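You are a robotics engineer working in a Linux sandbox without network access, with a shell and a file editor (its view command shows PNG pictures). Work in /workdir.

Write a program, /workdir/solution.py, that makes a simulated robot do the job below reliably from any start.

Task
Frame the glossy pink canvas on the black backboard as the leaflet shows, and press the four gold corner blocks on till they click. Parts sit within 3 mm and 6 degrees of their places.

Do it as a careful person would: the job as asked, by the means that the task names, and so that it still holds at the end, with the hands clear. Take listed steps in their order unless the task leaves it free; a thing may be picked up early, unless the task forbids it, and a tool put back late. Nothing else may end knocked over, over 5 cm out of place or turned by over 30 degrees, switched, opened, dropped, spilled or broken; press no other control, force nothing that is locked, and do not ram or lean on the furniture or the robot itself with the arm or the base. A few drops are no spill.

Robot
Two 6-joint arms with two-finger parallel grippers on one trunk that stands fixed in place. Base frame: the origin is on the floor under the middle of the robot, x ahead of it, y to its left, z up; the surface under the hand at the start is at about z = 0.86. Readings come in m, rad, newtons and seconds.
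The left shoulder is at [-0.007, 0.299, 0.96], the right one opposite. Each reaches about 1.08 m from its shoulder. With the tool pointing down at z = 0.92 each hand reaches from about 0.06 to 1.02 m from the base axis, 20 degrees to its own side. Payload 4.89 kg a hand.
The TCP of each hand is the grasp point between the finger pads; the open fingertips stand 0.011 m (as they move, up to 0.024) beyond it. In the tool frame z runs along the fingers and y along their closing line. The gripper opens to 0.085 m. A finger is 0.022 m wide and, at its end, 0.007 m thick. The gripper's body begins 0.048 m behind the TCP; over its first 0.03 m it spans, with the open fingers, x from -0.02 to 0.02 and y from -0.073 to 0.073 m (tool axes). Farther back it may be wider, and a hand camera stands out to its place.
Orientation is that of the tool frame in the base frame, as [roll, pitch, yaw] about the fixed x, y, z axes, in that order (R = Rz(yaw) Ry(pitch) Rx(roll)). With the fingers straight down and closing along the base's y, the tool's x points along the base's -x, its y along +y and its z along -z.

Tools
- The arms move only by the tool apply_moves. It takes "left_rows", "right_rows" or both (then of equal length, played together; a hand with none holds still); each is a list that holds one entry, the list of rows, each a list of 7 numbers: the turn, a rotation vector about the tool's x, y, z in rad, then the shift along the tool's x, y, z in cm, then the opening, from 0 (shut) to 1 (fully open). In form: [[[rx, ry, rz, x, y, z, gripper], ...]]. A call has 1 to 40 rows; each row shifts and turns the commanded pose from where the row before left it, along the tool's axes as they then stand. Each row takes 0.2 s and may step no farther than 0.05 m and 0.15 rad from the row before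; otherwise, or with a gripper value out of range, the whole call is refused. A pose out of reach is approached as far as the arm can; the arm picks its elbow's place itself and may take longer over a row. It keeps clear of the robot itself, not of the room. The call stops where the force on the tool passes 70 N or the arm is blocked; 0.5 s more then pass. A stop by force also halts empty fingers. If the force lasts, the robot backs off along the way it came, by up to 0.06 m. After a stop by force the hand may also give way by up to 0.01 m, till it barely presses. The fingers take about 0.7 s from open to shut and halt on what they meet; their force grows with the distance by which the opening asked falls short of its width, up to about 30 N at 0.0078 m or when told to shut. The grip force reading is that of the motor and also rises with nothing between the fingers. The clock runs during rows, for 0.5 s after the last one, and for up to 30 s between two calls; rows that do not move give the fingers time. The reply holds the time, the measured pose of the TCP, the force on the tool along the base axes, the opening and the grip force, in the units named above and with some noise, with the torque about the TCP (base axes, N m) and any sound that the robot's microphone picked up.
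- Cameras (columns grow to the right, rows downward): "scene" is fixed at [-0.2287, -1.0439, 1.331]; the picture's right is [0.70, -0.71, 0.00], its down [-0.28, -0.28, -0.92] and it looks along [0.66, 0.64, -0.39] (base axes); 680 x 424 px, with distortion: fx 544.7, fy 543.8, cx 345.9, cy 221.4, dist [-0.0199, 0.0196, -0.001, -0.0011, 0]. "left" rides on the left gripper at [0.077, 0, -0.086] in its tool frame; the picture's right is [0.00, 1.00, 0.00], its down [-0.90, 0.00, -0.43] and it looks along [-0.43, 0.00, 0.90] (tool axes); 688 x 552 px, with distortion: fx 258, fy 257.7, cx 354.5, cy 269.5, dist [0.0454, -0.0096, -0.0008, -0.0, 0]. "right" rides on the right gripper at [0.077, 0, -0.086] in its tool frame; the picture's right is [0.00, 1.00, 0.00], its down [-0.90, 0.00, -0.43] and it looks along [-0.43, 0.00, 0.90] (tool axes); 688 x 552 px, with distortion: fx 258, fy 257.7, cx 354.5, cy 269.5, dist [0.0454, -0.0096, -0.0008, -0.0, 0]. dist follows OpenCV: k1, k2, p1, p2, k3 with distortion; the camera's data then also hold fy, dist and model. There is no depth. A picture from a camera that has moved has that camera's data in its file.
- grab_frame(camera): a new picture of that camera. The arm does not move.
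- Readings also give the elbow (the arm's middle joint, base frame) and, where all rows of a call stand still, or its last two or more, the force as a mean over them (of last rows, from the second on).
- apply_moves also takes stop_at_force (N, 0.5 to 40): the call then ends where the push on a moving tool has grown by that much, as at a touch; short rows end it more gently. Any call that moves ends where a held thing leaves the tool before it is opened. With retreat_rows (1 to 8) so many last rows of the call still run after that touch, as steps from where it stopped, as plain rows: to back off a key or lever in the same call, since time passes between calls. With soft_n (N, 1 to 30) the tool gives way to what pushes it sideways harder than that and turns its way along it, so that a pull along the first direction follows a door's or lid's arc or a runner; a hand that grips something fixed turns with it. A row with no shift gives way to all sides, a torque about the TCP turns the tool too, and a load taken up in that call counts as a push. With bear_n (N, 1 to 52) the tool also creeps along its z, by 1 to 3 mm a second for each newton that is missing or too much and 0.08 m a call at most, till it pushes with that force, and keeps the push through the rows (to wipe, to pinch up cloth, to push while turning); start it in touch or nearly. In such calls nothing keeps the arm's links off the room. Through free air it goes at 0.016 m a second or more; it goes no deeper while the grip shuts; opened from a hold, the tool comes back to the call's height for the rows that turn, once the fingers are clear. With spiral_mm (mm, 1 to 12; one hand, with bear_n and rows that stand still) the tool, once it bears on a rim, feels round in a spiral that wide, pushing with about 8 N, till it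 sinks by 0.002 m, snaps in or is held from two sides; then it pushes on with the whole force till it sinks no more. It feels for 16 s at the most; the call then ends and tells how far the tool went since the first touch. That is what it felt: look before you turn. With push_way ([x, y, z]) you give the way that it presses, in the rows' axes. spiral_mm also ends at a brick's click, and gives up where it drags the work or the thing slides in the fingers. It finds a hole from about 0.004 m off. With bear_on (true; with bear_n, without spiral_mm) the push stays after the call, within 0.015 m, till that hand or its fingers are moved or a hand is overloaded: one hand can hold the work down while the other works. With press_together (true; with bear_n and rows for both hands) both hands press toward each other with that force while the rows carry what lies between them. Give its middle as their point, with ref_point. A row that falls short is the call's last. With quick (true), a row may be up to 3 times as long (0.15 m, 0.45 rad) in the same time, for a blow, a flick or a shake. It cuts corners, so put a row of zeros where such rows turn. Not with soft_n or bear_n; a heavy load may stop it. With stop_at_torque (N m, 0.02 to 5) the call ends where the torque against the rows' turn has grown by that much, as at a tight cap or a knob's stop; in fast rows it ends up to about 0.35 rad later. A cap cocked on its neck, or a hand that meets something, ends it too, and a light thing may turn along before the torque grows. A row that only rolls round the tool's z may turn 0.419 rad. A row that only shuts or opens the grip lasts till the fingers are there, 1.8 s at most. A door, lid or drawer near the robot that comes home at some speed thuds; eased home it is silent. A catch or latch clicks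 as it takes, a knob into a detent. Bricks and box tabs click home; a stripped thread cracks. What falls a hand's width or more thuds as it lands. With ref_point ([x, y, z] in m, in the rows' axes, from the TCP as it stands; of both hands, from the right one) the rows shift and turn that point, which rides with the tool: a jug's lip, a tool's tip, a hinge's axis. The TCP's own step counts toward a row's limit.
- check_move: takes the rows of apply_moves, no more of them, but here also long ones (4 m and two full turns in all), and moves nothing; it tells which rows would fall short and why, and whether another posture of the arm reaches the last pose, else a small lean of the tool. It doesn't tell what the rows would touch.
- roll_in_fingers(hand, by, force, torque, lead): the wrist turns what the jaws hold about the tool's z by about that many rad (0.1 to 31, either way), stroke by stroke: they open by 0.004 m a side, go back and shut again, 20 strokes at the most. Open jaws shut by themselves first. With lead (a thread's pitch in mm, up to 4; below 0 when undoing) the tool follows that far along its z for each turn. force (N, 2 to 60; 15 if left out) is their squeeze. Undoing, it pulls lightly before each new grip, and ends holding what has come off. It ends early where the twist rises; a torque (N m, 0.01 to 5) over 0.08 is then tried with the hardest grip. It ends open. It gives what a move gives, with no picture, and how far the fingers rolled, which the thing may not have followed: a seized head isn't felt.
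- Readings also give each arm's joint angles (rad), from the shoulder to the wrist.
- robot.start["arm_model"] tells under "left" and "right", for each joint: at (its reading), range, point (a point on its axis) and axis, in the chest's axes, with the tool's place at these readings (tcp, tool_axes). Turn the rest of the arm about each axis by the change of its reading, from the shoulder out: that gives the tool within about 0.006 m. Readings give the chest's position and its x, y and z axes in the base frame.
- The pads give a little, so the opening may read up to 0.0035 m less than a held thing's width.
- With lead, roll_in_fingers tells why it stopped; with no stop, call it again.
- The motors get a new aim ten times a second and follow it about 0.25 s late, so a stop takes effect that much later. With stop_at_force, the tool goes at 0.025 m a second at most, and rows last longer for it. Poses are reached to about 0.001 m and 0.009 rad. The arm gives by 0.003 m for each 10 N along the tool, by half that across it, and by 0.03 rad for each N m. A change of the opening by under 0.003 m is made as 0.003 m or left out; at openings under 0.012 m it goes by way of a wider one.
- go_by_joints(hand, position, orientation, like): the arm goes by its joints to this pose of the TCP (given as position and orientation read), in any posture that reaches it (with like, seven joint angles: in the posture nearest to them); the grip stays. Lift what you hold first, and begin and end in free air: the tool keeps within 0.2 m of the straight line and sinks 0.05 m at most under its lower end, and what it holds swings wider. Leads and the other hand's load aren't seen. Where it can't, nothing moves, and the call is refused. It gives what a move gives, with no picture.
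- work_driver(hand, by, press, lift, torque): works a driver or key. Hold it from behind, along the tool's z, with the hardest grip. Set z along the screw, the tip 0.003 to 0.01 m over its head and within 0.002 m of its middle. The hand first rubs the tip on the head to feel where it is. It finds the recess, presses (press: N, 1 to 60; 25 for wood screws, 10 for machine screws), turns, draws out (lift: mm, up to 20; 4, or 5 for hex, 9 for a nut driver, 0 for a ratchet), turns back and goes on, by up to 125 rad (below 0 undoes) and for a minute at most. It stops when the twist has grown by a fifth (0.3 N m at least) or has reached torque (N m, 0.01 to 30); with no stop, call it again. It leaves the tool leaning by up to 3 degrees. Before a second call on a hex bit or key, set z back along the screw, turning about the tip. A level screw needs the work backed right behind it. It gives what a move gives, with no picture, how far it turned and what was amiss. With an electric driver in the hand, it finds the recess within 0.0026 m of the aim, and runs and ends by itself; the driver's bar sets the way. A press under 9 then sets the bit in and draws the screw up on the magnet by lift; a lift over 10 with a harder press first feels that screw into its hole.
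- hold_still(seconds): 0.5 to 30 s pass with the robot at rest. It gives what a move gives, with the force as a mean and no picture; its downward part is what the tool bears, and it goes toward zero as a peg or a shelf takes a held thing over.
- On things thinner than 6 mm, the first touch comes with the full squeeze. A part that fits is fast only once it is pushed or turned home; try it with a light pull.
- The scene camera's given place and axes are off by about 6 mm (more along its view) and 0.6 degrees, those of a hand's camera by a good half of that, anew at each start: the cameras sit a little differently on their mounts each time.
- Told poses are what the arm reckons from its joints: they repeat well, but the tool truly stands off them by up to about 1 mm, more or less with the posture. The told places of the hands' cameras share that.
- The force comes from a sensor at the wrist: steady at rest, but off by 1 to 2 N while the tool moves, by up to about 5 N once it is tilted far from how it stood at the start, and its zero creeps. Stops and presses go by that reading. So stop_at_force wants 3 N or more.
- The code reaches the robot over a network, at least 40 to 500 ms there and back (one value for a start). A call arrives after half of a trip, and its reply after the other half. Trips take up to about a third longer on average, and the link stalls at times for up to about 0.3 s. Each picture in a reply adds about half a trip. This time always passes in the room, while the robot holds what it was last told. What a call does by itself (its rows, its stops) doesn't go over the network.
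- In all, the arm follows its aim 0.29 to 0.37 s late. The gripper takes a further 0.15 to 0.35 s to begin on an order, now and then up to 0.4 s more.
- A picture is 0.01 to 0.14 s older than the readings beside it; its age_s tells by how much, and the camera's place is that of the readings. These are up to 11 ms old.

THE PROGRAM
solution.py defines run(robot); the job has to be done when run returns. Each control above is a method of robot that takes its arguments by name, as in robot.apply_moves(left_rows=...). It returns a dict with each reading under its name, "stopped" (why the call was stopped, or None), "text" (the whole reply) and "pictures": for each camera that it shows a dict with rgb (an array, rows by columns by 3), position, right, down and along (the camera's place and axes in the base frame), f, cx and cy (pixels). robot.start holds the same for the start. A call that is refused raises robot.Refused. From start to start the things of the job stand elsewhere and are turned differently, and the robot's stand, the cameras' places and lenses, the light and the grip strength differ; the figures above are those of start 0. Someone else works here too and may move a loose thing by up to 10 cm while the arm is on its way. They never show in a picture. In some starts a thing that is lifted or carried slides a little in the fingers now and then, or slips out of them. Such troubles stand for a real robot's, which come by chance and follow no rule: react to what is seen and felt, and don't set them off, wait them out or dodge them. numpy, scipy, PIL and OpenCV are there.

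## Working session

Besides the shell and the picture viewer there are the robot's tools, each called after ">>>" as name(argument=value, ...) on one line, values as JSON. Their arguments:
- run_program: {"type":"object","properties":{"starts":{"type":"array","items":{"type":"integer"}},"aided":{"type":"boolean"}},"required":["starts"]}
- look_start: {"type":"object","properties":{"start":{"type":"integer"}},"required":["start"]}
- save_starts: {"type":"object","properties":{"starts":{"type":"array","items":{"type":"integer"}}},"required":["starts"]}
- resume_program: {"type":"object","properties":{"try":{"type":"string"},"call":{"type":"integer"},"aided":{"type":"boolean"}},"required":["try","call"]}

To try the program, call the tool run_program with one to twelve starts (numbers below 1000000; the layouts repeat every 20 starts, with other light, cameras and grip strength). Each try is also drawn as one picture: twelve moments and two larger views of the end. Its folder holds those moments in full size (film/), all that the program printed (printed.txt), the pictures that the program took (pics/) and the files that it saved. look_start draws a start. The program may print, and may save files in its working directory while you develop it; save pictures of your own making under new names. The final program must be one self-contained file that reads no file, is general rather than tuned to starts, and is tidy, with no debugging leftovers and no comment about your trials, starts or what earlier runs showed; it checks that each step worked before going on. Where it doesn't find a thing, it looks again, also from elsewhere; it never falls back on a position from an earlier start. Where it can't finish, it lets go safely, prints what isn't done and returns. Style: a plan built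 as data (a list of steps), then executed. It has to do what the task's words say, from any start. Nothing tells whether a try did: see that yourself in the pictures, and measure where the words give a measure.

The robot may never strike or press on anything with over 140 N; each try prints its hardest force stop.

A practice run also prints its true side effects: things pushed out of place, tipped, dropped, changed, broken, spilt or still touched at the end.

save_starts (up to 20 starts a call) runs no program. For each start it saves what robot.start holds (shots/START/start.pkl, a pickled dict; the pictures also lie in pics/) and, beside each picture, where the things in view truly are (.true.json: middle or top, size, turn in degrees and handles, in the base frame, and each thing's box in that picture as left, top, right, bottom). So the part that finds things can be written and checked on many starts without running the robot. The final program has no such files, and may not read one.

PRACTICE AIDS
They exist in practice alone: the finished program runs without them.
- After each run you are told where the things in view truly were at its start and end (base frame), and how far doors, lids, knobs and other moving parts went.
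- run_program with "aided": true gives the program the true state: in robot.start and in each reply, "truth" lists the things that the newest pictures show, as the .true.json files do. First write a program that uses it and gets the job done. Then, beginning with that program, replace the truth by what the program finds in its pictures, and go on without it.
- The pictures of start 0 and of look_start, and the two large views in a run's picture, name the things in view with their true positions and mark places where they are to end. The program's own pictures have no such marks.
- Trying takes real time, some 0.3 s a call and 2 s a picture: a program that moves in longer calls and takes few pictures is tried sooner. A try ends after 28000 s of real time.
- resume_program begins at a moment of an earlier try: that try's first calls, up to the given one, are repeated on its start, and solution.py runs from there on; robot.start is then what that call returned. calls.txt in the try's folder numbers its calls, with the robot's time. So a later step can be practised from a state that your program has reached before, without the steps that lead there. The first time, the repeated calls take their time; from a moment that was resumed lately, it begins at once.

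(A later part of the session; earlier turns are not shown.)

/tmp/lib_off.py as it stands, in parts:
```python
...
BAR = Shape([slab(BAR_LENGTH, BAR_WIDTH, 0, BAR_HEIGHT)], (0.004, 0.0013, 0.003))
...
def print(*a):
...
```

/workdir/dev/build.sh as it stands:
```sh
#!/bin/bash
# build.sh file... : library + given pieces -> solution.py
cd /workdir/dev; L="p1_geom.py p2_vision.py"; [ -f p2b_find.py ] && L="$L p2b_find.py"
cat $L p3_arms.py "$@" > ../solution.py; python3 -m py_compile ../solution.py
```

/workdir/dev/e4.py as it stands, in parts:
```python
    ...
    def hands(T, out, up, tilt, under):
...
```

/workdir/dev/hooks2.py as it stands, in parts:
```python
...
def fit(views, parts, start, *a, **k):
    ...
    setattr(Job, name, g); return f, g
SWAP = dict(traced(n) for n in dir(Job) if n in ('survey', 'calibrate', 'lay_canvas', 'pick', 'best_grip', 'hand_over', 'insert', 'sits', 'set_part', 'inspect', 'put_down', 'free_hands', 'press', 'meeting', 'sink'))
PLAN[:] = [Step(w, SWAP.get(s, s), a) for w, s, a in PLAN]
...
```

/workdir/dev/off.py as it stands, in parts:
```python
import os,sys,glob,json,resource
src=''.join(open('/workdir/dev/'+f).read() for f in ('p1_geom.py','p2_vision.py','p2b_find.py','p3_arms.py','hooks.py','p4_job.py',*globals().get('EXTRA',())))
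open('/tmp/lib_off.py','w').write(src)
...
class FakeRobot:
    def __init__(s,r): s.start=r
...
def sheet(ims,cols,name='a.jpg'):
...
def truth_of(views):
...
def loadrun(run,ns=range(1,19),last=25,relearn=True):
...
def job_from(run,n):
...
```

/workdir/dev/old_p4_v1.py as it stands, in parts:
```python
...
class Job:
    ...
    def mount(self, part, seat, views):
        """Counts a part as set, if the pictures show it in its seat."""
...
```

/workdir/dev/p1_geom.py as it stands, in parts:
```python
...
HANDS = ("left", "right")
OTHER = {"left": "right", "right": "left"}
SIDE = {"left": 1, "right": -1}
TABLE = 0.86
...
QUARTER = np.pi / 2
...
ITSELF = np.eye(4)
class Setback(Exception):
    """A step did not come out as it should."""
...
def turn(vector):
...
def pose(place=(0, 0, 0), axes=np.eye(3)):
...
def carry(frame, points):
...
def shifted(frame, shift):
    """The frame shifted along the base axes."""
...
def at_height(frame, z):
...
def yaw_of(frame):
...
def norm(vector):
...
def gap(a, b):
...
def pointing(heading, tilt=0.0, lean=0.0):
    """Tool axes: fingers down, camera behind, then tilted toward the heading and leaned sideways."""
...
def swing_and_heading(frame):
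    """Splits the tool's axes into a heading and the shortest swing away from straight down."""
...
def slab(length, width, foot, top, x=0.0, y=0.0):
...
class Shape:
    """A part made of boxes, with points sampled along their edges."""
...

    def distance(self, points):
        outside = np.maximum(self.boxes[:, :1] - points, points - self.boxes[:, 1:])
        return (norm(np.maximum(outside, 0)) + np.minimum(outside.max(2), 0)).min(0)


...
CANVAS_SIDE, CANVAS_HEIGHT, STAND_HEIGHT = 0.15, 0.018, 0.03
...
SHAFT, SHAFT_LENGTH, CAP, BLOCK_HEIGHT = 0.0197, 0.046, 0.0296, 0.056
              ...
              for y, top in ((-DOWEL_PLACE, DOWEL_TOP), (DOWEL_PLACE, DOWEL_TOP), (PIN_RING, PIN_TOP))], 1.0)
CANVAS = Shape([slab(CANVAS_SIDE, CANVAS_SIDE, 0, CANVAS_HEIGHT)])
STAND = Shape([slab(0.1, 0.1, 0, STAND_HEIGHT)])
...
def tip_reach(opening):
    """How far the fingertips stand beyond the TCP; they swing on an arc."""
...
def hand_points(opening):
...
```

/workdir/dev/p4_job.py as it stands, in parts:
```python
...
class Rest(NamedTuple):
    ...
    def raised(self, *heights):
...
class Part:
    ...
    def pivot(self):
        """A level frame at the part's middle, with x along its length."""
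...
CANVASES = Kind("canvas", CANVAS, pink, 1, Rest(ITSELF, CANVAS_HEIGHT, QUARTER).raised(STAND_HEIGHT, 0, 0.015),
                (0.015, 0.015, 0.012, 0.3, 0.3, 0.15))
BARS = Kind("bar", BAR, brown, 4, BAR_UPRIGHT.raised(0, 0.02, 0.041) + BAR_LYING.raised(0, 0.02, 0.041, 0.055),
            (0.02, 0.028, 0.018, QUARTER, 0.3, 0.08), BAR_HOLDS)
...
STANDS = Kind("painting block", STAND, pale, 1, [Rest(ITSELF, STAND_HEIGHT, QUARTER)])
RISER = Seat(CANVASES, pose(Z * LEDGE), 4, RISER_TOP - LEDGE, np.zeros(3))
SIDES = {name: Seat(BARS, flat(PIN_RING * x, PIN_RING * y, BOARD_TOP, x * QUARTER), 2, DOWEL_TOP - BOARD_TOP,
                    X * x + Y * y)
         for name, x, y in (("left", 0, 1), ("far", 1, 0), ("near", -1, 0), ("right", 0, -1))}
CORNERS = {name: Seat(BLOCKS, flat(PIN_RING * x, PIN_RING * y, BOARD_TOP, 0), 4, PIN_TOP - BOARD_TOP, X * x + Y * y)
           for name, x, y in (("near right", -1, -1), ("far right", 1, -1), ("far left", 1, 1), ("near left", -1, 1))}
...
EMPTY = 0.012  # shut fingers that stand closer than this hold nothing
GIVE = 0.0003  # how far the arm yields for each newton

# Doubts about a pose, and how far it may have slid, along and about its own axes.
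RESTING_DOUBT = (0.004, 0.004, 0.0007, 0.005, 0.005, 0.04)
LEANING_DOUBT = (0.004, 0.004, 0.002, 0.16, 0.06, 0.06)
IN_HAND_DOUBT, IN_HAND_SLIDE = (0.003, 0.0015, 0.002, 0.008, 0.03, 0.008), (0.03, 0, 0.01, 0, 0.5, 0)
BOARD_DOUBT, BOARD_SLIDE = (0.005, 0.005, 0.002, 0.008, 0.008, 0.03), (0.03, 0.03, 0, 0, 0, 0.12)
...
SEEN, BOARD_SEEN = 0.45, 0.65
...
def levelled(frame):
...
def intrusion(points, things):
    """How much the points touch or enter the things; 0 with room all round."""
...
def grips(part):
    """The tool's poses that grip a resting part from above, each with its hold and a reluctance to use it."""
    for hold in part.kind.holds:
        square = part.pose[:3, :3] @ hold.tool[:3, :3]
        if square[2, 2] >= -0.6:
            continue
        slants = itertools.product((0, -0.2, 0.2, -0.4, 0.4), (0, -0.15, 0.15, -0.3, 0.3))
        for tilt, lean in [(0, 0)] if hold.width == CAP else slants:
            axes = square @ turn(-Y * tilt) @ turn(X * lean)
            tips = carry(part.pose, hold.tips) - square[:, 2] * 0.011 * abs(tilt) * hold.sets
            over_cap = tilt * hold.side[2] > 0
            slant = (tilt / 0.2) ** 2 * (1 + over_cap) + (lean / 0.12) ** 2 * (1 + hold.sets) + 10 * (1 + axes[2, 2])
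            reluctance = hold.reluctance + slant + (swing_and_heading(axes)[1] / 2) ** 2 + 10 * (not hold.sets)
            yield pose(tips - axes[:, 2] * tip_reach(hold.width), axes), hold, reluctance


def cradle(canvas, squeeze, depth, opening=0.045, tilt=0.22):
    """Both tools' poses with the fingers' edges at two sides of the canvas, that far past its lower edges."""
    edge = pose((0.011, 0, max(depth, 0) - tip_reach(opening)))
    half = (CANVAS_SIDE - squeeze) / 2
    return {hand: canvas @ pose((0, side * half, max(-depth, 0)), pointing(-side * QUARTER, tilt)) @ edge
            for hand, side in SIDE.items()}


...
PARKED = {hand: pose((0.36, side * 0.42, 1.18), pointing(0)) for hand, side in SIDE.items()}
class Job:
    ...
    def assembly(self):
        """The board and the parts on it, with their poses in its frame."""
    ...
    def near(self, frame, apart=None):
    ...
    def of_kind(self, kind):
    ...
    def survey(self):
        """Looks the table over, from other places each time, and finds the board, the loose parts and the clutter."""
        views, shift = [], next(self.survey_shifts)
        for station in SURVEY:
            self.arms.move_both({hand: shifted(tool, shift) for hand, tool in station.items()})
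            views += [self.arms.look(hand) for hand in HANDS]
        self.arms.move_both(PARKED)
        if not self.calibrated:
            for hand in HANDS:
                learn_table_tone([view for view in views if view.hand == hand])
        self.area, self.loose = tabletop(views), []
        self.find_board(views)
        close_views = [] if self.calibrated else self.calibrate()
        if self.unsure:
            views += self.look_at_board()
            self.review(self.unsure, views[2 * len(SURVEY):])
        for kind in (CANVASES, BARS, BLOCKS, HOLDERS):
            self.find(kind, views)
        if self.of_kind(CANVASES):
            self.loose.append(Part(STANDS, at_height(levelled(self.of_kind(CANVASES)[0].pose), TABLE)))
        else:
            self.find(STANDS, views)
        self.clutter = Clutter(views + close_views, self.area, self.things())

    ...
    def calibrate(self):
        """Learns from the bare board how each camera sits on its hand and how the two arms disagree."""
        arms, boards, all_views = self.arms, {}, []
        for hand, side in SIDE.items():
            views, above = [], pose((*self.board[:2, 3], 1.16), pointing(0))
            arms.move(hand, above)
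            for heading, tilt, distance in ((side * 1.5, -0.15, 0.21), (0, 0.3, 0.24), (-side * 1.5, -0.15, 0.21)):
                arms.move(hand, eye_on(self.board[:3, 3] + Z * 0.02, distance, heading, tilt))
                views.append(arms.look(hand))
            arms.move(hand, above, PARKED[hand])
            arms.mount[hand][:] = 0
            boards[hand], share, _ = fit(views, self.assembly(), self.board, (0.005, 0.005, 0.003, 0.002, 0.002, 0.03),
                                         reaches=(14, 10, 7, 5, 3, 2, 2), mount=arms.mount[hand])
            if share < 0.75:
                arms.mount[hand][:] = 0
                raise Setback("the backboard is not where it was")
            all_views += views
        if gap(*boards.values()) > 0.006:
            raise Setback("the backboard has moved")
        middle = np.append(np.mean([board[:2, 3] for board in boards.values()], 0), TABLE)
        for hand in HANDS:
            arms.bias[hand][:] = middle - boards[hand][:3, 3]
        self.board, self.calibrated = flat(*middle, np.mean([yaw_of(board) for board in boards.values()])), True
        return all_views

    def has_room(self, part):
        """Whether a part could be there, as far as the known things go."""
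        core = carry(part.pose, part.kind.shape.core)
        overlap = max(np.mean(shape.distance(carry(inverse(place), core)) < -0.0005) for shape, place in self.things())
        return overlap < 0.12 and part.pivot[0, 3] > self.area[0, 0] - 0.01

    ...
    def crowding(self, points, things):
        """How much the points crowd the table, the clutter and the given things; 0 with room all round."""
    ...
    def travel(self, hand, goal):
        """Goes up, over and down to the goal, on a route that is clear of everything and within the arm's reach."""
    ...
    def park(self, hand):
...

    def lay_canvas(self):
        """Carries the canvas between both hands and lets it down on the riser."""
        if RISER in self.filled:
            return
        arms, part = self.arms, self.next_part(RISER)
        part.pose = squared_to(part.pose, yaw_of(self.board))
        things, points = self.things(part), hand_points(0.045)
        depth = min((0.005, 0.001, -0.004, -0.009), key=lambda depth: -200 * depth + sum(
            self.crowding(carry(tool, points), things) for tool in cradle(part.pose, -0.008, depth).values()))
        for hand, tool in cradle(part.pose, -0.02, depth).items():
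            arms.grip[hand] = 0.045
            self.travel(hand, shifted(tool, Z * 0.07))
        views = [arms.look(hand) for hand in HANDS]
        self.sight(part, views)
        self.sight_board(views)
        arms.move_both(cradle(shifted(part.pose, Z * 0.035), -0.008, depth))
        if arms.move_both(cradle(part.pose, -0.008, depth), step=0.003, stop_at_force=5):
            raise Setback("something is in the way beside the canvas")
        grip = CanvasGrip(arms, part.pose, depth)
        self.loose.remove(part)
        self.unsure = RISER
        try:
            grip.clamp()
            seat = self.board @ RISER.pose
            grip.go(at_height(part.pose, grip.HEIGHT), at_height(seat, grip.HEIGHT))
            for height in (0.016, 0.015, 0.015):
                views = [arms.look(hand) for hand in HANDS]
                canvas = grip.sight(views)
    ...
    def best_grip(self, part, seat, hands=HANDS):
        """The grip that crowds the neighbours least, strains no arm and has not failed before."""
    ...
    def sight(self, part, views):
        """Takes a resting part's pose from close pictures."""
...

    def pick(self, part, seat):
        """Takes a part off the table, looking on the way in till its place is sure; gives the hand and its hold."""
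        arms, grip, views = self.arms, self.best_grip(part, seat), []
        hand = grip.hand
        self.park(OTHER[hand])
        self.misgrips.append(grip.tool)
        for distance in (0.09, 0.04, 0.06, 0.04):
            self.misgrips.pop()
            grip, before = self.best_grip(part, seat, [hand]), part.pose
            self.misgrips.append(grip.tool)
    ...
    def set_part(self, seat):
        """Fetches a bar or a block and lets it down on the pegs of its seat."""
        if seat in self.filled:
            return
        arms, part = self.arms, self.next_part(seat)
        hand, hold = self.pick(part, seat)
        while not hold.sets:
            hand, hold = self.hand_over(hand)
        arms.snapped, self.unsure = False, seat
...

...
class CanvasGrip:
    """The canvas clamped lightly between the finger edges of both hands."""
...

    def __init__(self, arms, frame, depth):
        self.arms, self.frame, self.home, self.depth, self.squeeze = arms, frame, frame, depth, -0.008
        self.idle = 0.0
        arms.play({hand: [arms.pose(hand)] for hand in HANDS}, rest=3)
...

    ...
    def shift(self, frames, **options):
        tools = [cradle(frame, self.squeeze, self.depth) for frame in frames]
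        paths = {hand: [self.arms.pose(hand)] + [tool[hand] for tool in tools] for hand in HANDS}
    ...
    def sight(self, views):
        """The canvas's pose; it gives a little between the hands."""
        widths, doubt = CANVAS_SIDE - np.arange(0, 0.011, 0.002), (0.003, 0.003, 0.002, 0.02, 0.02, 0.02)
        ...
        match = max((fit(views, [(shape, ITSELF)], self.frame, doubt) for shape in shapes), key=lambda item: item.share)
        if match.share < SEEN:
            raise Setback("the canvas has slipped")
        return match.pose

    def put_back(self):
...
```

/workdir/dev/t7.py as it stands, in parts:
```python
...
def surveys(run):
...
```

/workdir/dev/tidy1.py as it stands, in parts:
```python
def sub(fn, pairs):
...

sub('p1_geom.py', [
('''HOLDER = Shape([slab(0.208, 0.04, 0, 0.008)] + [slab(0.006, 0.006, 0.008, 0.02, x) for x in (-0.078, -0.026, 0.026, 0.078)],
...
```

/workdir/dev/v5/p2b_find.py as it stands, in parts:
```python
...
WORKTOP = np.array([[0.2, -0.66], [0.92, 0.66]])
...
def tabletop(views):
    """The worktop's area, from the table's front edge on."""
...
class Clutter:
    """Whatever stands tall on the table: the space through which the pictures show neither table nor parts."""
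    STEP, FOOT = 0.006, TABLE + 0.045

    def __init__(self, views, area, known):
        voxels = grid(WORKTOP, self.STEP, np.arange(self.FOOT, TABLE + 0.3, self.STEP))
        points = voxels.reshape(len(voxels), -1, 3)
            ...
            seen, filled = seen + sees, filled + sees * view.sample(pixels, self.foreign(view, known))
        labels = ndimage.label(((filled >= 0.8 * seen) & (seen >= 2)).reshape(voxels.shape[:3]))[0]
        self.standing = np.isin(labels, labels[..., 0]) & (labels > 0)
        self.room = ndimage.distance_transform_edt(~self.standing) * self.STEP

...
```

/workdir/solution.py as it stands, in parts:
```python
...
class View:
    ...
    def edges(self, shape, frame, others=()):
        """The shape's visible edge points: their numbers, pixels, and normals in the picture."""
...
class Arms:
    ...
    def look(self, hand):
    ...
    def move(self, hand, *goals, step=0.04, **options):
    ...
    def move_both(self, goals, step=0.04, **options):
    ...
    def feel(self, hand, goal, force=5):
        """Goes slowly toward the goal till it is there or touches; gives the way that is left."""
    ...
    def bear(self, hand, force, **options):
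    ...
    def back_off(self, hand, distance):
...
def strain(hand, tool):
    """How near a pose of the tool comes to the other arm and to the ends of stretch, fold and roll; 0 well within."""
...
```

View /tmp/m.png

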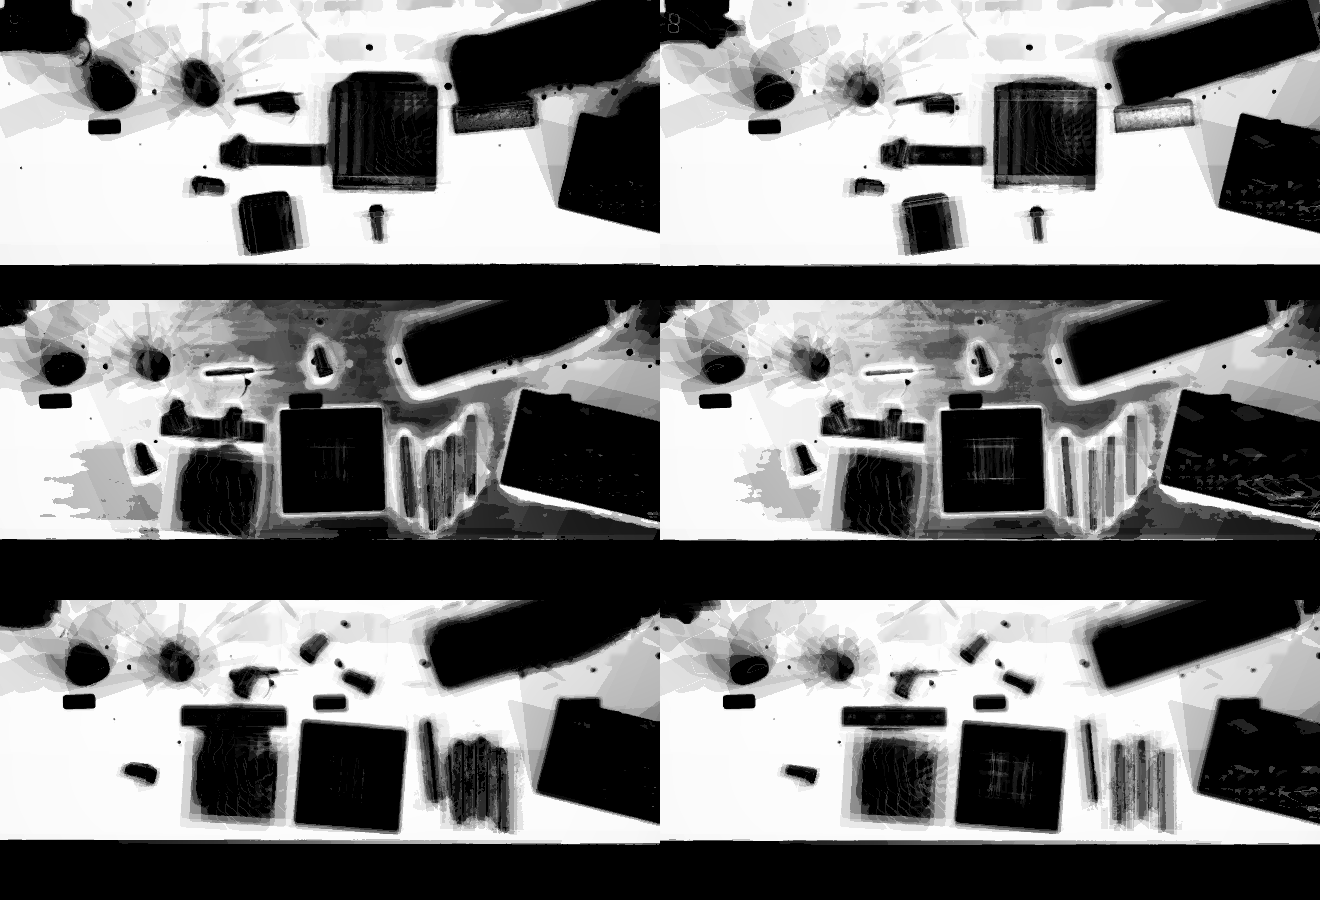

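```bash
cd /workdir/dev; cat > edit2.py <<'E'
exec(open('tidy1.py').read().split("sub('p1_geom.py'")[0])
sub('p1_geom.py', [
('''CANVAS = Shape(''', '''TABLETOP = Shape([slab(3, 3, TABLE - 0.05, TABLE)], 1.0)
CANVAS = Shape('''),
])
sub('p2b_find.py', [
('''    """Whatever stands tall on the table: the space through which the pictures show neither table nor parts."""
    STEP, FOOT = 0.006, TABLE + 0.045
''', '''    """Whatever else stands on the table: the space through which the pictures show neither table nor parts."""
    STEP, LOW, FOOT = 0.006, TABLE + 0.012, TABLE + 0.045
'''),
('''np.arange(self.FOOT, TABLE + 0.3, self.STEP))''', '''[self.LOW, *np.arange(self.FOOT, TABLE + 0.3, self.STEP)])'''),
('''        labels = ndimage.label(((filled >= 0.8 * seen) & (seen >= 2)).reshape(voxels.shape[:3]))[0]
        self.standing = np.isin(labels, labels[..., 0]) & (labels > 0)
''', '''        solid = ((filled >= 0.8 * seen) & (seen >= 2)).reshape(voxels.shape[:3])
        labels = ndimage.label(solid[..., 1:])[0]
        self.covered, self.standing = solid[..., 0].astype(float), np.isin(labels, labels[..., 0]) & (labels > 0)
'''),
('''    def distance(self, points):
        cells''', '''    def cover(self, points):
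        """The share of the points that lie where something stands on the table, however low."""
        return ndimage.map_coordinates(self.covered, (points[:, :2] - WORKTOP[0]).T / self.STEP, order=0, cval=1).mean()

    def distance(self, points):
        """How far the points are from anything tall."""
        cells'''),
])
sub('p4_job.py', [
('''        slants = itertools.product((0, -0.2, 0.2, -0.4, 0.4), (0, -0.15, 0.15, -0.3, 0.3))
        for tilt, lean in [(0, 0)] if hold.width == CAP else slants:
''', '''        leans = [lean for lean in (0, -0.15, 0.15, -0.3, 0.3) if abs(lean) * hold.width < 0.008]
        for tilt, lean in [(0, 0)] if hold.width == CAP else itertools.product((0, -0.2, 0.2, -0.4, 0.4), leans):
'''),
('''def cradle(canvas, squeeze, depth, opening=0.045, tilt=0.22):
    """Both tools' poses with the fingers' edges at two sides of the canvas, that far past its lower edges."""
    edge = pose((0.011, 0, max(depth, 0) - tip_reach(opening)))
    half = (CANVAS_SIDE - squeeze) / 2
    return {hand: canvas @ pose((0, side * half, max(-depth, 0)), pointing(-side * QUARTER, tilt)) @ edge
            for hand, side in SIDE.items()}
''', '''def cradle(canvas, squeeze, depths):
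    """The tools' poses with the fingers' edges slanting at two sides of the canvas, that far past its lower edges."""
    half, tools = (CANVAS_SIDE - squeeze) / 2, {}
    for hand, depth in depths.items():
        touch = pose((0, SIDE[hand] * half, max(-depth, 0)), pointing(-SIDE[hand] * QUARTER, CRADLE_SLANT))
        tools[hand] = canvas @ touch @ pose((0.011, 0, max(depth, 0) - tip_reach(CRADLE_OPENING)))
    return tools
'''),
('''GIVE = 0.0003  # how far the arm yields for each newton
''', '''GIVE = 0.0003  # how far the arm yields for each newton
EASY_GRIP = 22  # the cost of a grip above which a lying part counts as hemmed in
CRADLE_OPENING, CRADLE_SLANT, CRADLE_DEPTHS = 0.045, 0.22, (0.005, 0.001, -0.004)
'''),
('''        if self.of_kind(CANVASES):
            self.loose.append(Part(STANDS, at_height(levelled(self.of_kind(CANVASES)[0].pose), TABLE)))
        else:
''', '''        raised = [part for part in self.of_kind(CANVASES) if part.pose[2, 3] > TABLE + STAND_HEIGHT - 0.004]
        if raised:
            self.loose.append(Part(STANDS, at_height(levelled(raised[0].pose), TABLE)))
        else:
'''),
('''            arms.mount[hand][:] = 0
            boards[hand], share, _ = fit(views, self.assembly(), self.board, (0.005, 0.005, 0.003, 0.002, 0.002, 0.03),
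                                         reaches=(14, 10, 7, 5, 3, 2, 2), mount=arms.mount[hand])
            if share < 0.75:
                arms.mount[hand][:] = 0
                raise Setback("the backboard is not where it was")
            all_views += views
''', '''            boards[hand] = self.fit_mount(views, arms.mount[hand])
            all_views += views
'''),
('''    def has_room(self, part):
''', '''    def fit_mount(self, views, mount):
        """Fits a camera's mount, in place, together with the board's pose, which it gives."""
        trials = []
        for shift in (0 * X, X, -X, Y, -Y):
            mount[:] = 0
            match = fit(views, self.assembly(), shifted(self.board, shift * 0.008), CALIBRATING_DOUBT,
                        reaches=(14, 10, 7, 5, 3, 2, 2), mount=mount)
            trials.append((match, mount.copy()))
        match, mount[:] = max(trials, key=lambda trial: trial[0].share)
        if match.share < 0.75:
            mount[:] = 0
            raise Setback("the backboard is not where it was")
        return match.pose

    def has_room(self, part):
'''),
('''IN_HAND_DOUBT, IN_HAND_SLIDE =''', '''CALIBRATING_DOUBT = (0.005, 0.005, 0.003, 0.002, 0.002, 0.03)
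IN_HAND_DOUBT, IN_HAND_SLIDE ='''),
('''        things, points = self.things(part), hand_points(0.045)
        depth = min((0.005, 0.001, -0.004, -0.009), key=lambda depth: -200 * depth + sum(
            self.crowding(carry(tool, points), things) for tool in cradle(part.pose, -0.008, depth).values()))
        for hand, tool in cradle(part.pose, -0.02, depth).items():
            arms.grip[hand] = 0.045
''', '''        depths = {hand: self.cradle_depth(hand, part) for hand in HANDS}
        for hand, tool in cradle(part.pose, -0.02, depths).items():
            arms.grip[hand] = CRADLE_OPENING
'''),
('''        arms.move_both(cradle(shifted(part.pose, Z * 0.035), -0.008, depth))
        if arms.move_both(cradle(part.pose, -0.008, depth), step=0.003, stop_at_force=5):
            raise Setback("something is in the way beside the canvas")
        grip = CanvasGrip(arms, part.pose, depth)
''', '''        arms.move_both(cradle(shifted(part.pose, Z * 0.035), -0.008, depths))
        if arms.move_both(cradle(part.pose, -0.008, depths), step=0.003, stop_at_force=5):
            raise Setback("something is in the way beside the canvas")
        grip = CanvasGrip(arms, part.pose, depths)
'''),
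('''    def lay_canvas(self):
''', '''    def cradle_depth(self, hand, canvas):
        """How far a hand's fingers can reach down past the canvas's edge, with what lies beside it."""
        things, points = [(TABLETOP, ITSELF), *self.things(canvas)], hand_points(CRADLE_OPENING)

        def cost(depth):
            return intrusion(carry(cradle(canvas.pose, -0.008, {hand: depth})[hand], points), things) - 200 * depth

        return min(CRADLE_DEPTHS, key=cost)

    def lay_canvas(self):
'''),
('''    def __init__(self, arms, frame, depth):
        self.arms, self.frame, self.home, self.depth, self.squeeze = arms, frame, frame, depth, -0.008
''', '''    def __init__(self, arms, frame, depths):
        self.arms, self.frame, self.home, self.depths, self.squeeze = arms, frame, frame, depths, -0.008
'''),
('cradle(frame, self.squeeze, self.depth)', 'cradle(frame, self.squeeze, self.depths)'),
('''        """The canvas's pose; it gives a little between the hands."""''',
 '''        """The canvas's pose; if it has tipped between the hands, the one to which the riser will level it."""'''),
('''        if match.share < SEEN:
            raise Setback("the canvas has slipped")
        return match.pose
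''', '''        return match.pose if match.share > SEEN else self.frame
'''),
('''    def pick(self, part, seat):
''', '''    def way_out(self, part, seat):
        """The hand, its pose and the shift for towing a part to open table; None if it is better taken as it lies."""
        things, skin = self.near(part.pose, part), carry(part.pose, part.kind.shape.skin)
        misses = sum(gap(tool, part.pivot) < 0.08 for tool in self.misgrips)
        hardship = self.best_grip(part, seat).cost + 6 * misses - EASY_GRIP
        if hardship < 0 or abs(part.pose[2, 2]) > 0.7 or skin[:, 2].min() > TABLE + 0.004:
            return None
        choices, top = [], part.pivot[:3, 3] + Z * (0.01 + tip_reach(0))
        for length, bearing in itertools.product((0.06, 0.09), np.radians(range(0, 360, 30))):
            shift = turn(Z * bearing) @ X * length
            swept = np.concatenate([skin + shift * share for share in (0.3, 0.6, 1, 1.3)])
            if swept[:, 0].min() < self.area[0, 0] + 0.02:
                continue
            toil = intrusion(swept, self.near(shifted(part.pose, shift), part)) + 100 * self.clutter.cover(swept)
            for hand, quarters in itertools.product(HANDS, range(4)):
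                tool = pose(top, pointing(yaw_of(part.pivot) + quarters * QUARTER))
                fingers = np.concatenate([carry(tool, hand_points(0)), carry(tool, hand_points(0.05)) + shift])
                cost = toil + self.crowding(fingers, things) + strain(hand, tool) + strain(hand, shifted(tool, shift))
                choices.append((cost + 3 * gap(tool, PARKED[hand]), (hand, tool, shift)))
        return min([(hardship, None), *choices], key=lambda choice: choice[0])[1]

    def tow(self, part, hand, tool, shift):
        """Presses the shut fingers on a lying part and draws it along the table."""
        arms, before = self.arms, part.pivot
        self.park(OTHER[hand])
        arms.grip[hand] = 0
        self.travel(hand, shifted(tool, Z * 0.08))
        self.sight(part, [arms.look(hand)])
        tool = shifted(tool, part.pivot[:3, 3] - before[:3, 3])
        arms.move(hand, shifted(tool, Z * 0.035))
        if not 0.003 < arms.feel(hand, shifted(tool, -Z * 0.01), 4) < 0.02:
            raise Setback(f"the fingers do not get at the {part.kind.name}")
        arms.bear(hand, 8)
        arms.move(hand, shifted(arms.pose(hand), shift), step=0.004, bear_n=8, stop_at_force=12)
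        part.pose = shifted(part.pose, (arms.pose(hand) - tool)[:3, 3] * (1, 1, 0))
        arms.back_off(hand, 0.05)

    def pick(self, part, seat):
'''),
('''        hand, hold = self.pick(part, seat)
''', '''        if way_out := self.way_out(part, seat):
            self.tow(part, *way_out)
        hand, hold = self.pick(part, seat)
'''),
])
E
python3 edit2.py && ./build.sh p4_job.py && awk 'length>120{print FNR": "$0}' ../solution.py; sed -i "s/'meeting', 'sink'/'meeting', 'sink', 'tow'/" hooks2.py
cat > t10.py <<'E'
exec(open('/workdir/dev/off.py').read())
def job2(run,a,b,last=None):
    j=job_from(run,b); vs=loadrun(run,range(a,b+1),b,relearn=False); j.area=tabletop(vs); T=truth_of(vs[::-1])
    for seat in (RISER,*SIDES.values(),*CORNERS.values()):
        c=carry(j.board@seat.pose,seat.kind.shape.boxes.reshape(-1,3).mean(0)*0+Z*{'canvas':.009,'bar':.023,'corner block':.0285}[seat.kind.name])
        if any(norm(c-t['centre'])<.005 for t in T): j.filled.append(seat)
    j.clutter=Clutter(vs,j.area,j.things()); return j
exec(open('t7.py').read().split('def resurvey')[0].split('\n',1)[1])
ims=[]
for run in sys.argv[1:]:
    for k,(a,b) in enumerate(surveys(run)):
        j=job2(run,a,b)
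        for p in j.loose:
            if p.kind.holds:
                seat=SIDES['right'] if p.kind is BARS else CORNERS['far left']; t=time.time(); w=j.way_out(p,seat); t=time.time()-t
                c=j.best_grip(p,seat).cost
                if w or c>24: print(run,k,p.kind.name,np.round(p.pivot[:3,3]*1000),'up %.1f'%p.pose[2,2],'cost %.0f'%c,w and (w[0],np.round(w[2]*1000),round(np.degrees(swing_and_heading(w[1])[1]))),'%.1fs'%t)
        if k==2 and '33' in run: break
        if k==0 and '018' in run and '33' not in run: break
    ims.append(cv2.resize(np.uint8(j.clutter.covered*120+j.clutter.standing[...,0]*130)[::-1,::-1],None,fx=3,fy=3,interpolation=cv2.INTER_NEAREST))
sheet(ims[:4],2)
E
python3 t10.py 018_start33 018_start21 018_start27 018_start28 018_start26 018_start31 018_start37
```

```text
018_start33 1 bar [ 548. -330.  869.] up -0.0 cost 84 None 0.5s
018_start33 2 bar [ 561. -329.  869.] up 0.0 cost 52 None 0.5s
018_start21 0 bar [ 488. -284.  883.] up 1.0 cost 28 None 0.5s
018_start21 0 corner block [669.  12. 875.] up 0.1 cost 34 None 1.2s
018_start28 0 corner block [526. 400. 874.] up 0.1 cost 25 None 1.1s
```

View /workdir/v/a.jpg

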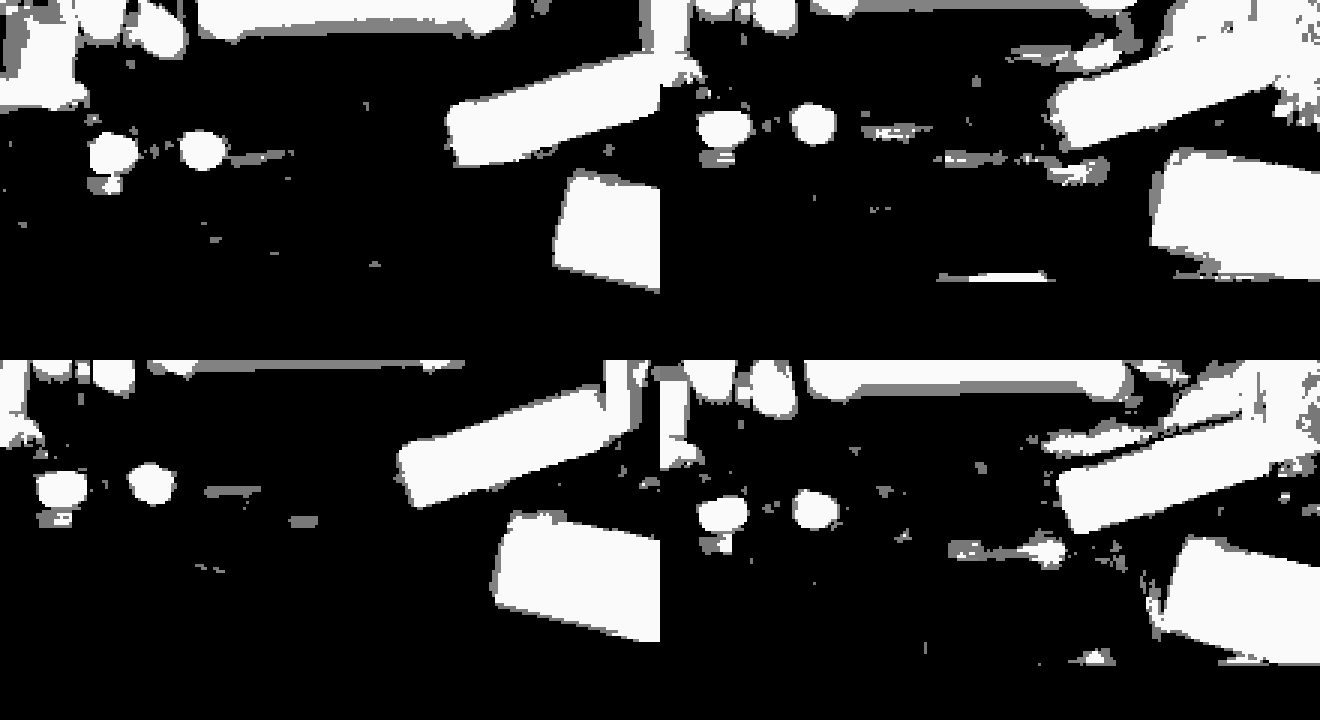

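```bash
cd /workdir/dev; cat > t11.py <<'E'
sys_argv=[]
import sys; sys.argv=sys.argv[:1]
exec(open('/workdir/dev/t10.py').read().split('ims=[]')[0])
run='018_start33'
for k in (1,2):
    a,b=surveys(run)[k]; j=job2(run,a,b); part=j.of_kind(BARS)[0]; print(len(j.filled),j.area[0,0])
    things,skin=j.near(part.pose,part),carry(part.pose,BAR.skin); top=part.pivot[:3,3]+Z*(.01+tip_reach(0))
    for bearing in (150,180,210):
        shift=turn(Z*np.radians(bearing))@X*.06; swept=np.concatenate([skin+shift*s for s in (.3,.6,1,1.3)])
        print(bearing,'%.1f %.1f'%(intrusion(swept,things),100*j.clutter.cover(swept)),[('%.0f %.0f %.0f'%(j.crowding(carry(t,hand_points(0)),things),j.crowding(carry(t,hand_points(.05))+shift,things),strain('right',t))) for t in (pose(top,pointing(yaw_of(part.pivot)+q*QUARTER)) for q in range(4))])
E
python3 t11.py
```

```text
4 0.28
150 8.0 0.0 ['95 1 0', '101 12 112', '95 1 0', '74 0 0']
180 0.0 0.0 ['95 0 0', '101 9 112', '95 0 0', '74 0 0']
210 0.0 0.0 ['95 3 0', '101 16 112', '95 2 0', '74 2 0']
4 0.28
150 8.0 0.0 ['63 0 0', '60 4 82', '63 0 0', '40 0 0']
180 0.0 0.0 ['63 0 0', '60 5 82', '63 0 0', '40 0 0']
210 0.0 0.0 ['63 8 0', '60 9 82', '63 0 0', '40 0 0']
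```

```bash
cd /workdir/dev; cat > edit3.py <<'E'
exec(open('tidy1.py').read().split("sub('p1_geom.py'")[0])
sub('p4_job.py', [
('''        choices, top = [], part.pivot[:3, 3] + Z * (0.01 + tip_reach(0))
        for length, bearing in itertools.product((0.06, 0.09), np.radians(range(0, 360, 30))):
            shift = turn(Z * bearing) @ X * length
            swept =''', '''        choices, middle = [], part.pivot[:3, 3]
        for length, bearing in itertools.product((0.06, 0.09), np.radians(range(0, 360, 30))):
            way = turn(Z * bearing) @ X
            shift, tips = way * length, middle + way * (0.3 * ((skin - middle) @ way).max() - 0.01) + Z * 0.013
            swept ='''),
('''            for hand, quarters in itertools.product(HANDS, range(4)):
                tool = pose(top, pointing(yaw_of(part.pivot) + quarters * QUARTER))
''', '''            for hand, axes in itertools.product(HANDS, (pointing(bearing, -0.35), pointing(bearing + np.pi, 0.35))):
                tool = pose(tips, axes) @ pose(-Z * tip_reach(0))
'''),
('''        self.travel(hand, shifted(tool, Z * 0.08))
        self.sight(part, [arms.look(hand)])
        tool = shifted(tool, part.pivot[:3, 3] - before[:3, 3])
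        arms.move(hand, shifted(tool, Z * 0.035))
        if not 0.003 < arms.feel(hand, shifted(tool, -Z * 0.01), 4) < 0.02:
''', '''        self.travel(hand, tool @ pose(-Z * 0.08))
        self.sight(part, [arms.look(hand)])
        tool = shifted(tool, part.pivot[:3, 3] - before[:3, 3])
        arms.move(hand, tool @ pose(-Z * 0.035))
        if not 0.003 < arms.feel(hand, tool @ pose(Z * 0.01), 4) < 0.02:
'''),
])
E
python3 edit3.py && ./build.sh p4_job.py && awk 'length>120{print FNR": "$0}' ../solution.py; python3 t10.py 018_start33 018_start21 018_start27 018_start28 017_start14 017_start2 017_start18
```

```text
018_start33 1 bar [ 548. -330.  869.] up -0.0 cost 84 ('right', array([-60.,   0.,   0.]), 0) 0.4s
018_start33 2 bar [ 561. -329.  869.] up 0.0 cost 52 ('right', array([-60.,   0.,   0.]), 0) 0.4s
018_start21 0 bar [ 488. -284.  883.] up 1.0 cost 28 None 0.5s
018_start21 0 corner block [669.  12. 875.] up 0.1 cost 34 None 1.0s
018_start28 0 corner block [526. 400. 874.] up 0.1 cost 25 None 0.8s
017_start14 5 corner block [513.  18. 874.] up 0.1 cost 26 ('left', array([ 52., -30.,   0.]), -30) 2.1s
017_start14 6 corner block [513.  18. 874.] up 0.1 cost 38 ('left', array([ 52., -30.,   0.]), -30) 3.3s
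017_start2 8 corner block [554.  22. 874.] up 0.1 cost 24 None 2.1s
017_start18 1 bar [ 372. -300.  883.] up 1.0 cost 26 None 0.4s
017_start18 3 bar [ 370. -300.  884.] up 1.0 cost 29 None 0.4s
017_start18 4 bar [ 371. -300.  884.] up 1.0 cost 27 None 0.4s
017_start18 6 bar [ 369. -290.  869.] up -0.0 cost 31 ('right', array([30., 52.,  0.]), 60) 0.2s
017_start18 7 bar [ 369. -289.  869.] up 0.0 cost 39 ('right', array([ 0., 60.,  0.]), -90) 0.2s
```

```bash
cd /workdir/dev; cat > hooks4.py <<'E'


# ---- dev hooks 4: shallow canvas grip, eager towing
CRADLE_DEPTHS = (-0.009,)
EASY_GRIP = 8
E
./build.sh hooks.py p4_job.py hooks2.py hooks4.py
```

```text
(no output)
```

>>> run_program(starts=[21,33,29], aided=true)

```text
start 21: the program ran to its end; ended at 935 s after 565 calls; force stops 0; side effects: none; picture: runs/022_start21/film.png
truly, at the start (base frame, m): frame backboard middle [0.478, -0.006, 0.876], turned -88.0 degrees; glossy pink canvas middle [0.411, 0.213, 0.899], turned -97.0 degrees; frame bar middle [0.445, -0.155, 0.883], turned 4.0 degrees; frame bar middle [0.42, -0.206, 0.883], turned 1.0 degrees; frame bar middle [0.446, -0.242, 0.883], turned -1.0 degrees; frame bar middle [0.488, -0.283, 0.883], turned 1.0 degrees; corner block middle [0.481, 0.369, 0.873], turned 22.0 degrees; corner block middle [0.565, 0.296, 0.878], turned -4.0 degrees; corner block middle [0.676, 0.015, 0.873], turned 16.0 degrees; corner block middle [0.551, 0.19, 0.878], turned -2.0 degrees; corner block holder middle [0.54, 0.234, 0.87], turned -94.0 degrees; stir stick middle [0.648, 0.327, 0.937], turned -35.0 degrees; dust pick middle [0.655, 0.18, 0.865], turned 94.0 degrees; stir stick middle [0.693, 0.347, 0.937], turned 82.0 degrees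; stir stick middle [0.654, 0.376, 0.937], turned -157.0 degrees; stick pot middle [0.665, 0.35, 0.895], turned 90.0 degrees
truly, at the end (base frame, m): frame backboard middle [0.479, -0.011, 0.876], turned -90.0 degrees; glossy pink canvas middle [0.478, -0.011, 0.892], turned -90.0 degrees; frame bar middle [0.478, 0.08, 0.892], turned 0.0 degrees; frame bar middle [0.57, -0.011, 0.892], turned -89.0 degrees; frame bar middle [0.388, -0.012, 0.892], turned -90.0 degrees; frame bar middle [0.479, -0.102, 0.892], turned 0.0 degrees; corner block middle [0.388, -0.103, 0.898], turned 91.0 degrees; corner block middle [0.569, 0.081, 0.898], turned 90.0 degrees; corner block middle [0.387, 0.079, 0.898], turned 91.0 degrees; corner block middle [0.57, -0.101, 0.898], turned 90.0 degrees; framing leaflet middle [0.478, -0.567, 0.993], turned -103.0 degrees; alcohol spray bottle trigger middle [0.67, 0.491, 1.04], turned to -0.0 degrees (shut 0.0, open 20.0); painting block middle [0.411, 0.213, 0.875], turned -97.0 degrees; stir stick middle [0.654, 0.376, 0.937], turned -157.0 degrees; stir stick middle [0.648, 0.327, 0.937], turned -35.0 degrees; alcohol spray bottle middle [0.66, 0.52, 0.972], turned 110.0 degrees
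truly, parts that move: alcohol spray bottle trigger turns from 0 (shut) to 20 (open) degrees: -0 at the start, -0 to -0 on the way, -0 at the end; brush case lid turns from 0 (shut) to 105 (open) degrees: -0 at the start, -0 to -0 on the way, -0 at the end; heat gun switch slides from 0 (shut) to 12 (open) mm: 0 at the start, 0 to 0 on the way, 0 at the end
Setback while trying to set the far bar: the backboard is not where it was.
The canvas is framed and the four corner blocks have clicked.
cpu 166 calls 565 looks 155

start 33: the program ran to its end; ended at 954 s after 521 calls; force stops 0; side effects: none; picture: runs/022_start33/film.png
truly, at the start (base frame, m): frame backboard middle [0.521, -0.111, 0.876], turned 179.0 degrees; glossy pink canvas middle [0.349, 0.121, 0.899], turned -82.0 degrees; frame bar middle [0.405, -0.245, 0.883], turned 0.0 degrees; frame bar middle [0.54, -0.331, 0.883], turned -85.0 degrees; frame bar middle [0.415, -0.363, 0.883], turned 55.0 degrees; frame bar middle [0.302, -0.111, 0.883], turned 85.0 degrees; corner block middle [0.423, 0.238, 0.873], turned -97.0 degrees; corner block middle [0.491, 0.178, 0.881], turned -12.0 degrees; corner block middle [0.584, 0.099, 0.873], turned 92.0 degrees; corner block middle [0.349, -0.096, 0.873], turned -174.0 degrees; stir stick middle [0.598, 0.227, 0.937], turned -35.0 degrees; stir stick middle [0.643, 0.247, 0.937], turned 82.0 degrees; dust pick middle [0.602, 0.119, 0.865], turned 99.0 degrees; corner block holder middle [0.488, 0.114, 0.87], turned -91.0 degrees; stir stick middle [0.604, 0.276, 0.937], turned -157.0 degrees; stick pot middle [0.615, 0.25, 0.895], turned 90.0 degrees
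truly, at the end (base frame, m): frame backboard middle [0.521, -0.109, 0.876], turned 180.0 degrees; glossy pink canvas middle [0.521, -0.11, 0.892], turned -90.0 degrees; frame bar middle [0.522, -0.019, 0.892], turned 0.0 degrees; frame bar middle [0.52, -0.2, 0.892], turned 0.0 degrees; frame bar middle [0.612, -0.11, 0.892], turned 90.0 degrees; frame bar middle [0.43, -0.109, 0.892], turned 90.0 degrees; corner block middle [0.429, -0.2, 0.898], turned 90.0 degrees; corner block middle [0.612, -0.019, 0.898], turned 0.0 degrees; corner block middle [0.43, -0.018, 0.898], turned 90.0 degrees; corner block middle [0.611, -0.201, 0.898], turned 179.0 degrees; alcohol spray bottle trigger middle [0.62, 0.391, 1.04], turned to -0.0 degrees (shut 0.0, open 20.0); alcohol spray bottle middle [0.61, 0.42, 0.972], turned 110.0 degrees; framing leaflet middle [0.428, -0.683, 0.993], turned -104.0 degrees; stir stick middle [0.604, 0.276, 0.937], turned -157.0 degrees; stir stick middle [0.598, 0.227, 0.937], turned -35.0 degrees; stir stick middle [0.643, 0.247, 0.937], turned 82.0 degrees
truly, parts that move: alcohol spray bottle trigger turns from 0 (shut) to 20 (open) degrees: -0 at the start, -0 to -0 on the way, -0 at the end; brush case lid turns from 0 (shut) to 105 (open) degrees: -0 at the start, -0 to -0 on the way, -0 at the end; heat gun switch slides from 0 (shut) to 12 (open) mm: 0 at the start, 0 to 0 on the way, 0 at the end
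Setback while trying to set the near right block: the corner block is not where it was.
Setback while trying to set the near left block: the corner block does not sit in its place.
The canvas is framed and the four corner blocks have clicked.
cpu 151 calls 521 looks 165

start 29: the program ran to its end; ended at 684 s after 510 calls; force stops 0; side effects: frame corner is still touched; picture: runs/022_start29/film.png
truly, at the start (base frame, m): frame backboard middle [0.45, -0.04, 0.876], turned -95.0 degrees; glossy pink canvas middle [0.446, 0.18, 0.899], turned -93.0 degrees; frame bar middle [0.481, -0.198, 0.883], turned 6.0 degrees; frame bar middle [0.44, -0.254, 0.883], turned 1.0 degrees; frame bar middle [0.449, -0.297, 0.883], turned -1.0 degrees; frame bar middle [0.425, -0.34, 0.883], turned 1.0 degrees; corner block middle [0.704, 0.03, 0.873], turned -41.0 degrees; corner block middle [0.632, 0.164, 0.879], turned -176.0 degrees; corner block middle [0.453, 0.375, 0.873], turned 75.0 degrees; corner block middle [0.638, -0.055, 0.873], turned 65.0 degrees; brush case lid middle [0.736, -0.397, 0.898], turned to -0.0 degrees (shut 0.0, open 105.0); stir stick middle [0.648, 0.277, 0.937], turned -35.0 degrees; alcohol spray bottle trigger middle [0.67, 0.441, 1.04], turned to -0.0 degrees (shut 0.0, open 20.0); stir stick middle [0.654, 0.326, 0.937], turned -157.0 degrees; brush case middle [0.742, -0.396, 0.874], turned 109.0 degrees; stir stick middle [0.693, 0.297, 0.937], turned 82.0 degrees
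truly, at the end (base frame, m): frame backboard middle [0.45, -0.04, 0.876], turned -95.0 degrees; glossy pink canvas middle [0.45, -0.04, 0.892], turned -95.0 degrees; frame bar middle [0.541, -0.048, 0.892], turned 85.0 degrees; frame bar middle [0.457, 0.051, 0.892], turned -5.0 degrees; frame bar middle [0.36, -0.032, 0.892], turned 86.0 degrees; frame bar middle [0.443, -0.131, 0.892], turned -5.0 degrees; corner block middle [0.457, 0.3, 0.971], turned 16.0 degrees; corner block middle [0.533, -0.138, 0.898], turned 175.0 degrees; corner block middle [0.352, -0.124, 0.898], turned 85.0 degrees; corner block middle [0.548, 0.043, 0.898], turned 175.0 degrees; painting block middle [0.446, 0.18, 0.875], turned -93.0 degrees; corner block holder middle [0.567, 0.19, 0.87], turned -90.0 degrees; stir stick middle [0.648, 0.277, 0.937], turned -35.0 degrees; stir stick middle [0.654, 0.326, 0.937], turned -157.0 degrees; stick pot middle [0.665, 0.3, 0.895], turned 90.0 degrees; stir stick middle [0.693, 0.297, 0.937], turned 82.0 degrees
truly, parts that move: brush case lid turns from 0 (shut) to 105 (open) degrees: -0 at the start, -0 to -0 on the way, -0 at the end; alcohol spray bottle trigger turns from 0 (shut) to 20 (open) degrees: -0 at the start, -0 to -0 on the way, -0 at the end; heat gun switch slides from 0 (shut) to 12 (open) mm: 0 at the start, 0 to 0 on the way, 0 at the end
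Setback while trying to set the near left block: the corner block is not where it was.
Setback while trying to set the near left block: the left hand does not reach its place.
Setback while trying to clear the hands: the left hand does not reach its place.
Setback while trying to clear the hands: the left hand does not reach its place.
Setback while trying to clear the hands: the left hand does not reach its place.
Setback while trying to clear the hands: the left hand does not reach its place.
Setback while trying to clear the hands: the left hand does not reach its place.
Setback while trying to clear the hands: the left hand does not reach its place.
Setback while trying to clear the hands: the left hand does not reach its place.
Setback while trying to clear the hands: the left hand does not reach its place.
Setback while trying to take the hands away: the left hand does not reach its place.
Not done: clear the hands; find the parts; lay the canvas on the riser; set the left bar; set the far bar; set the near bar; set the right bar; set the near right block; press the near right block; set the far right block; press the far right block; set the far left block; press the far left block; set the near left block; press the near left block; check the frame
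cpu 102 calls 510 looks 129
```

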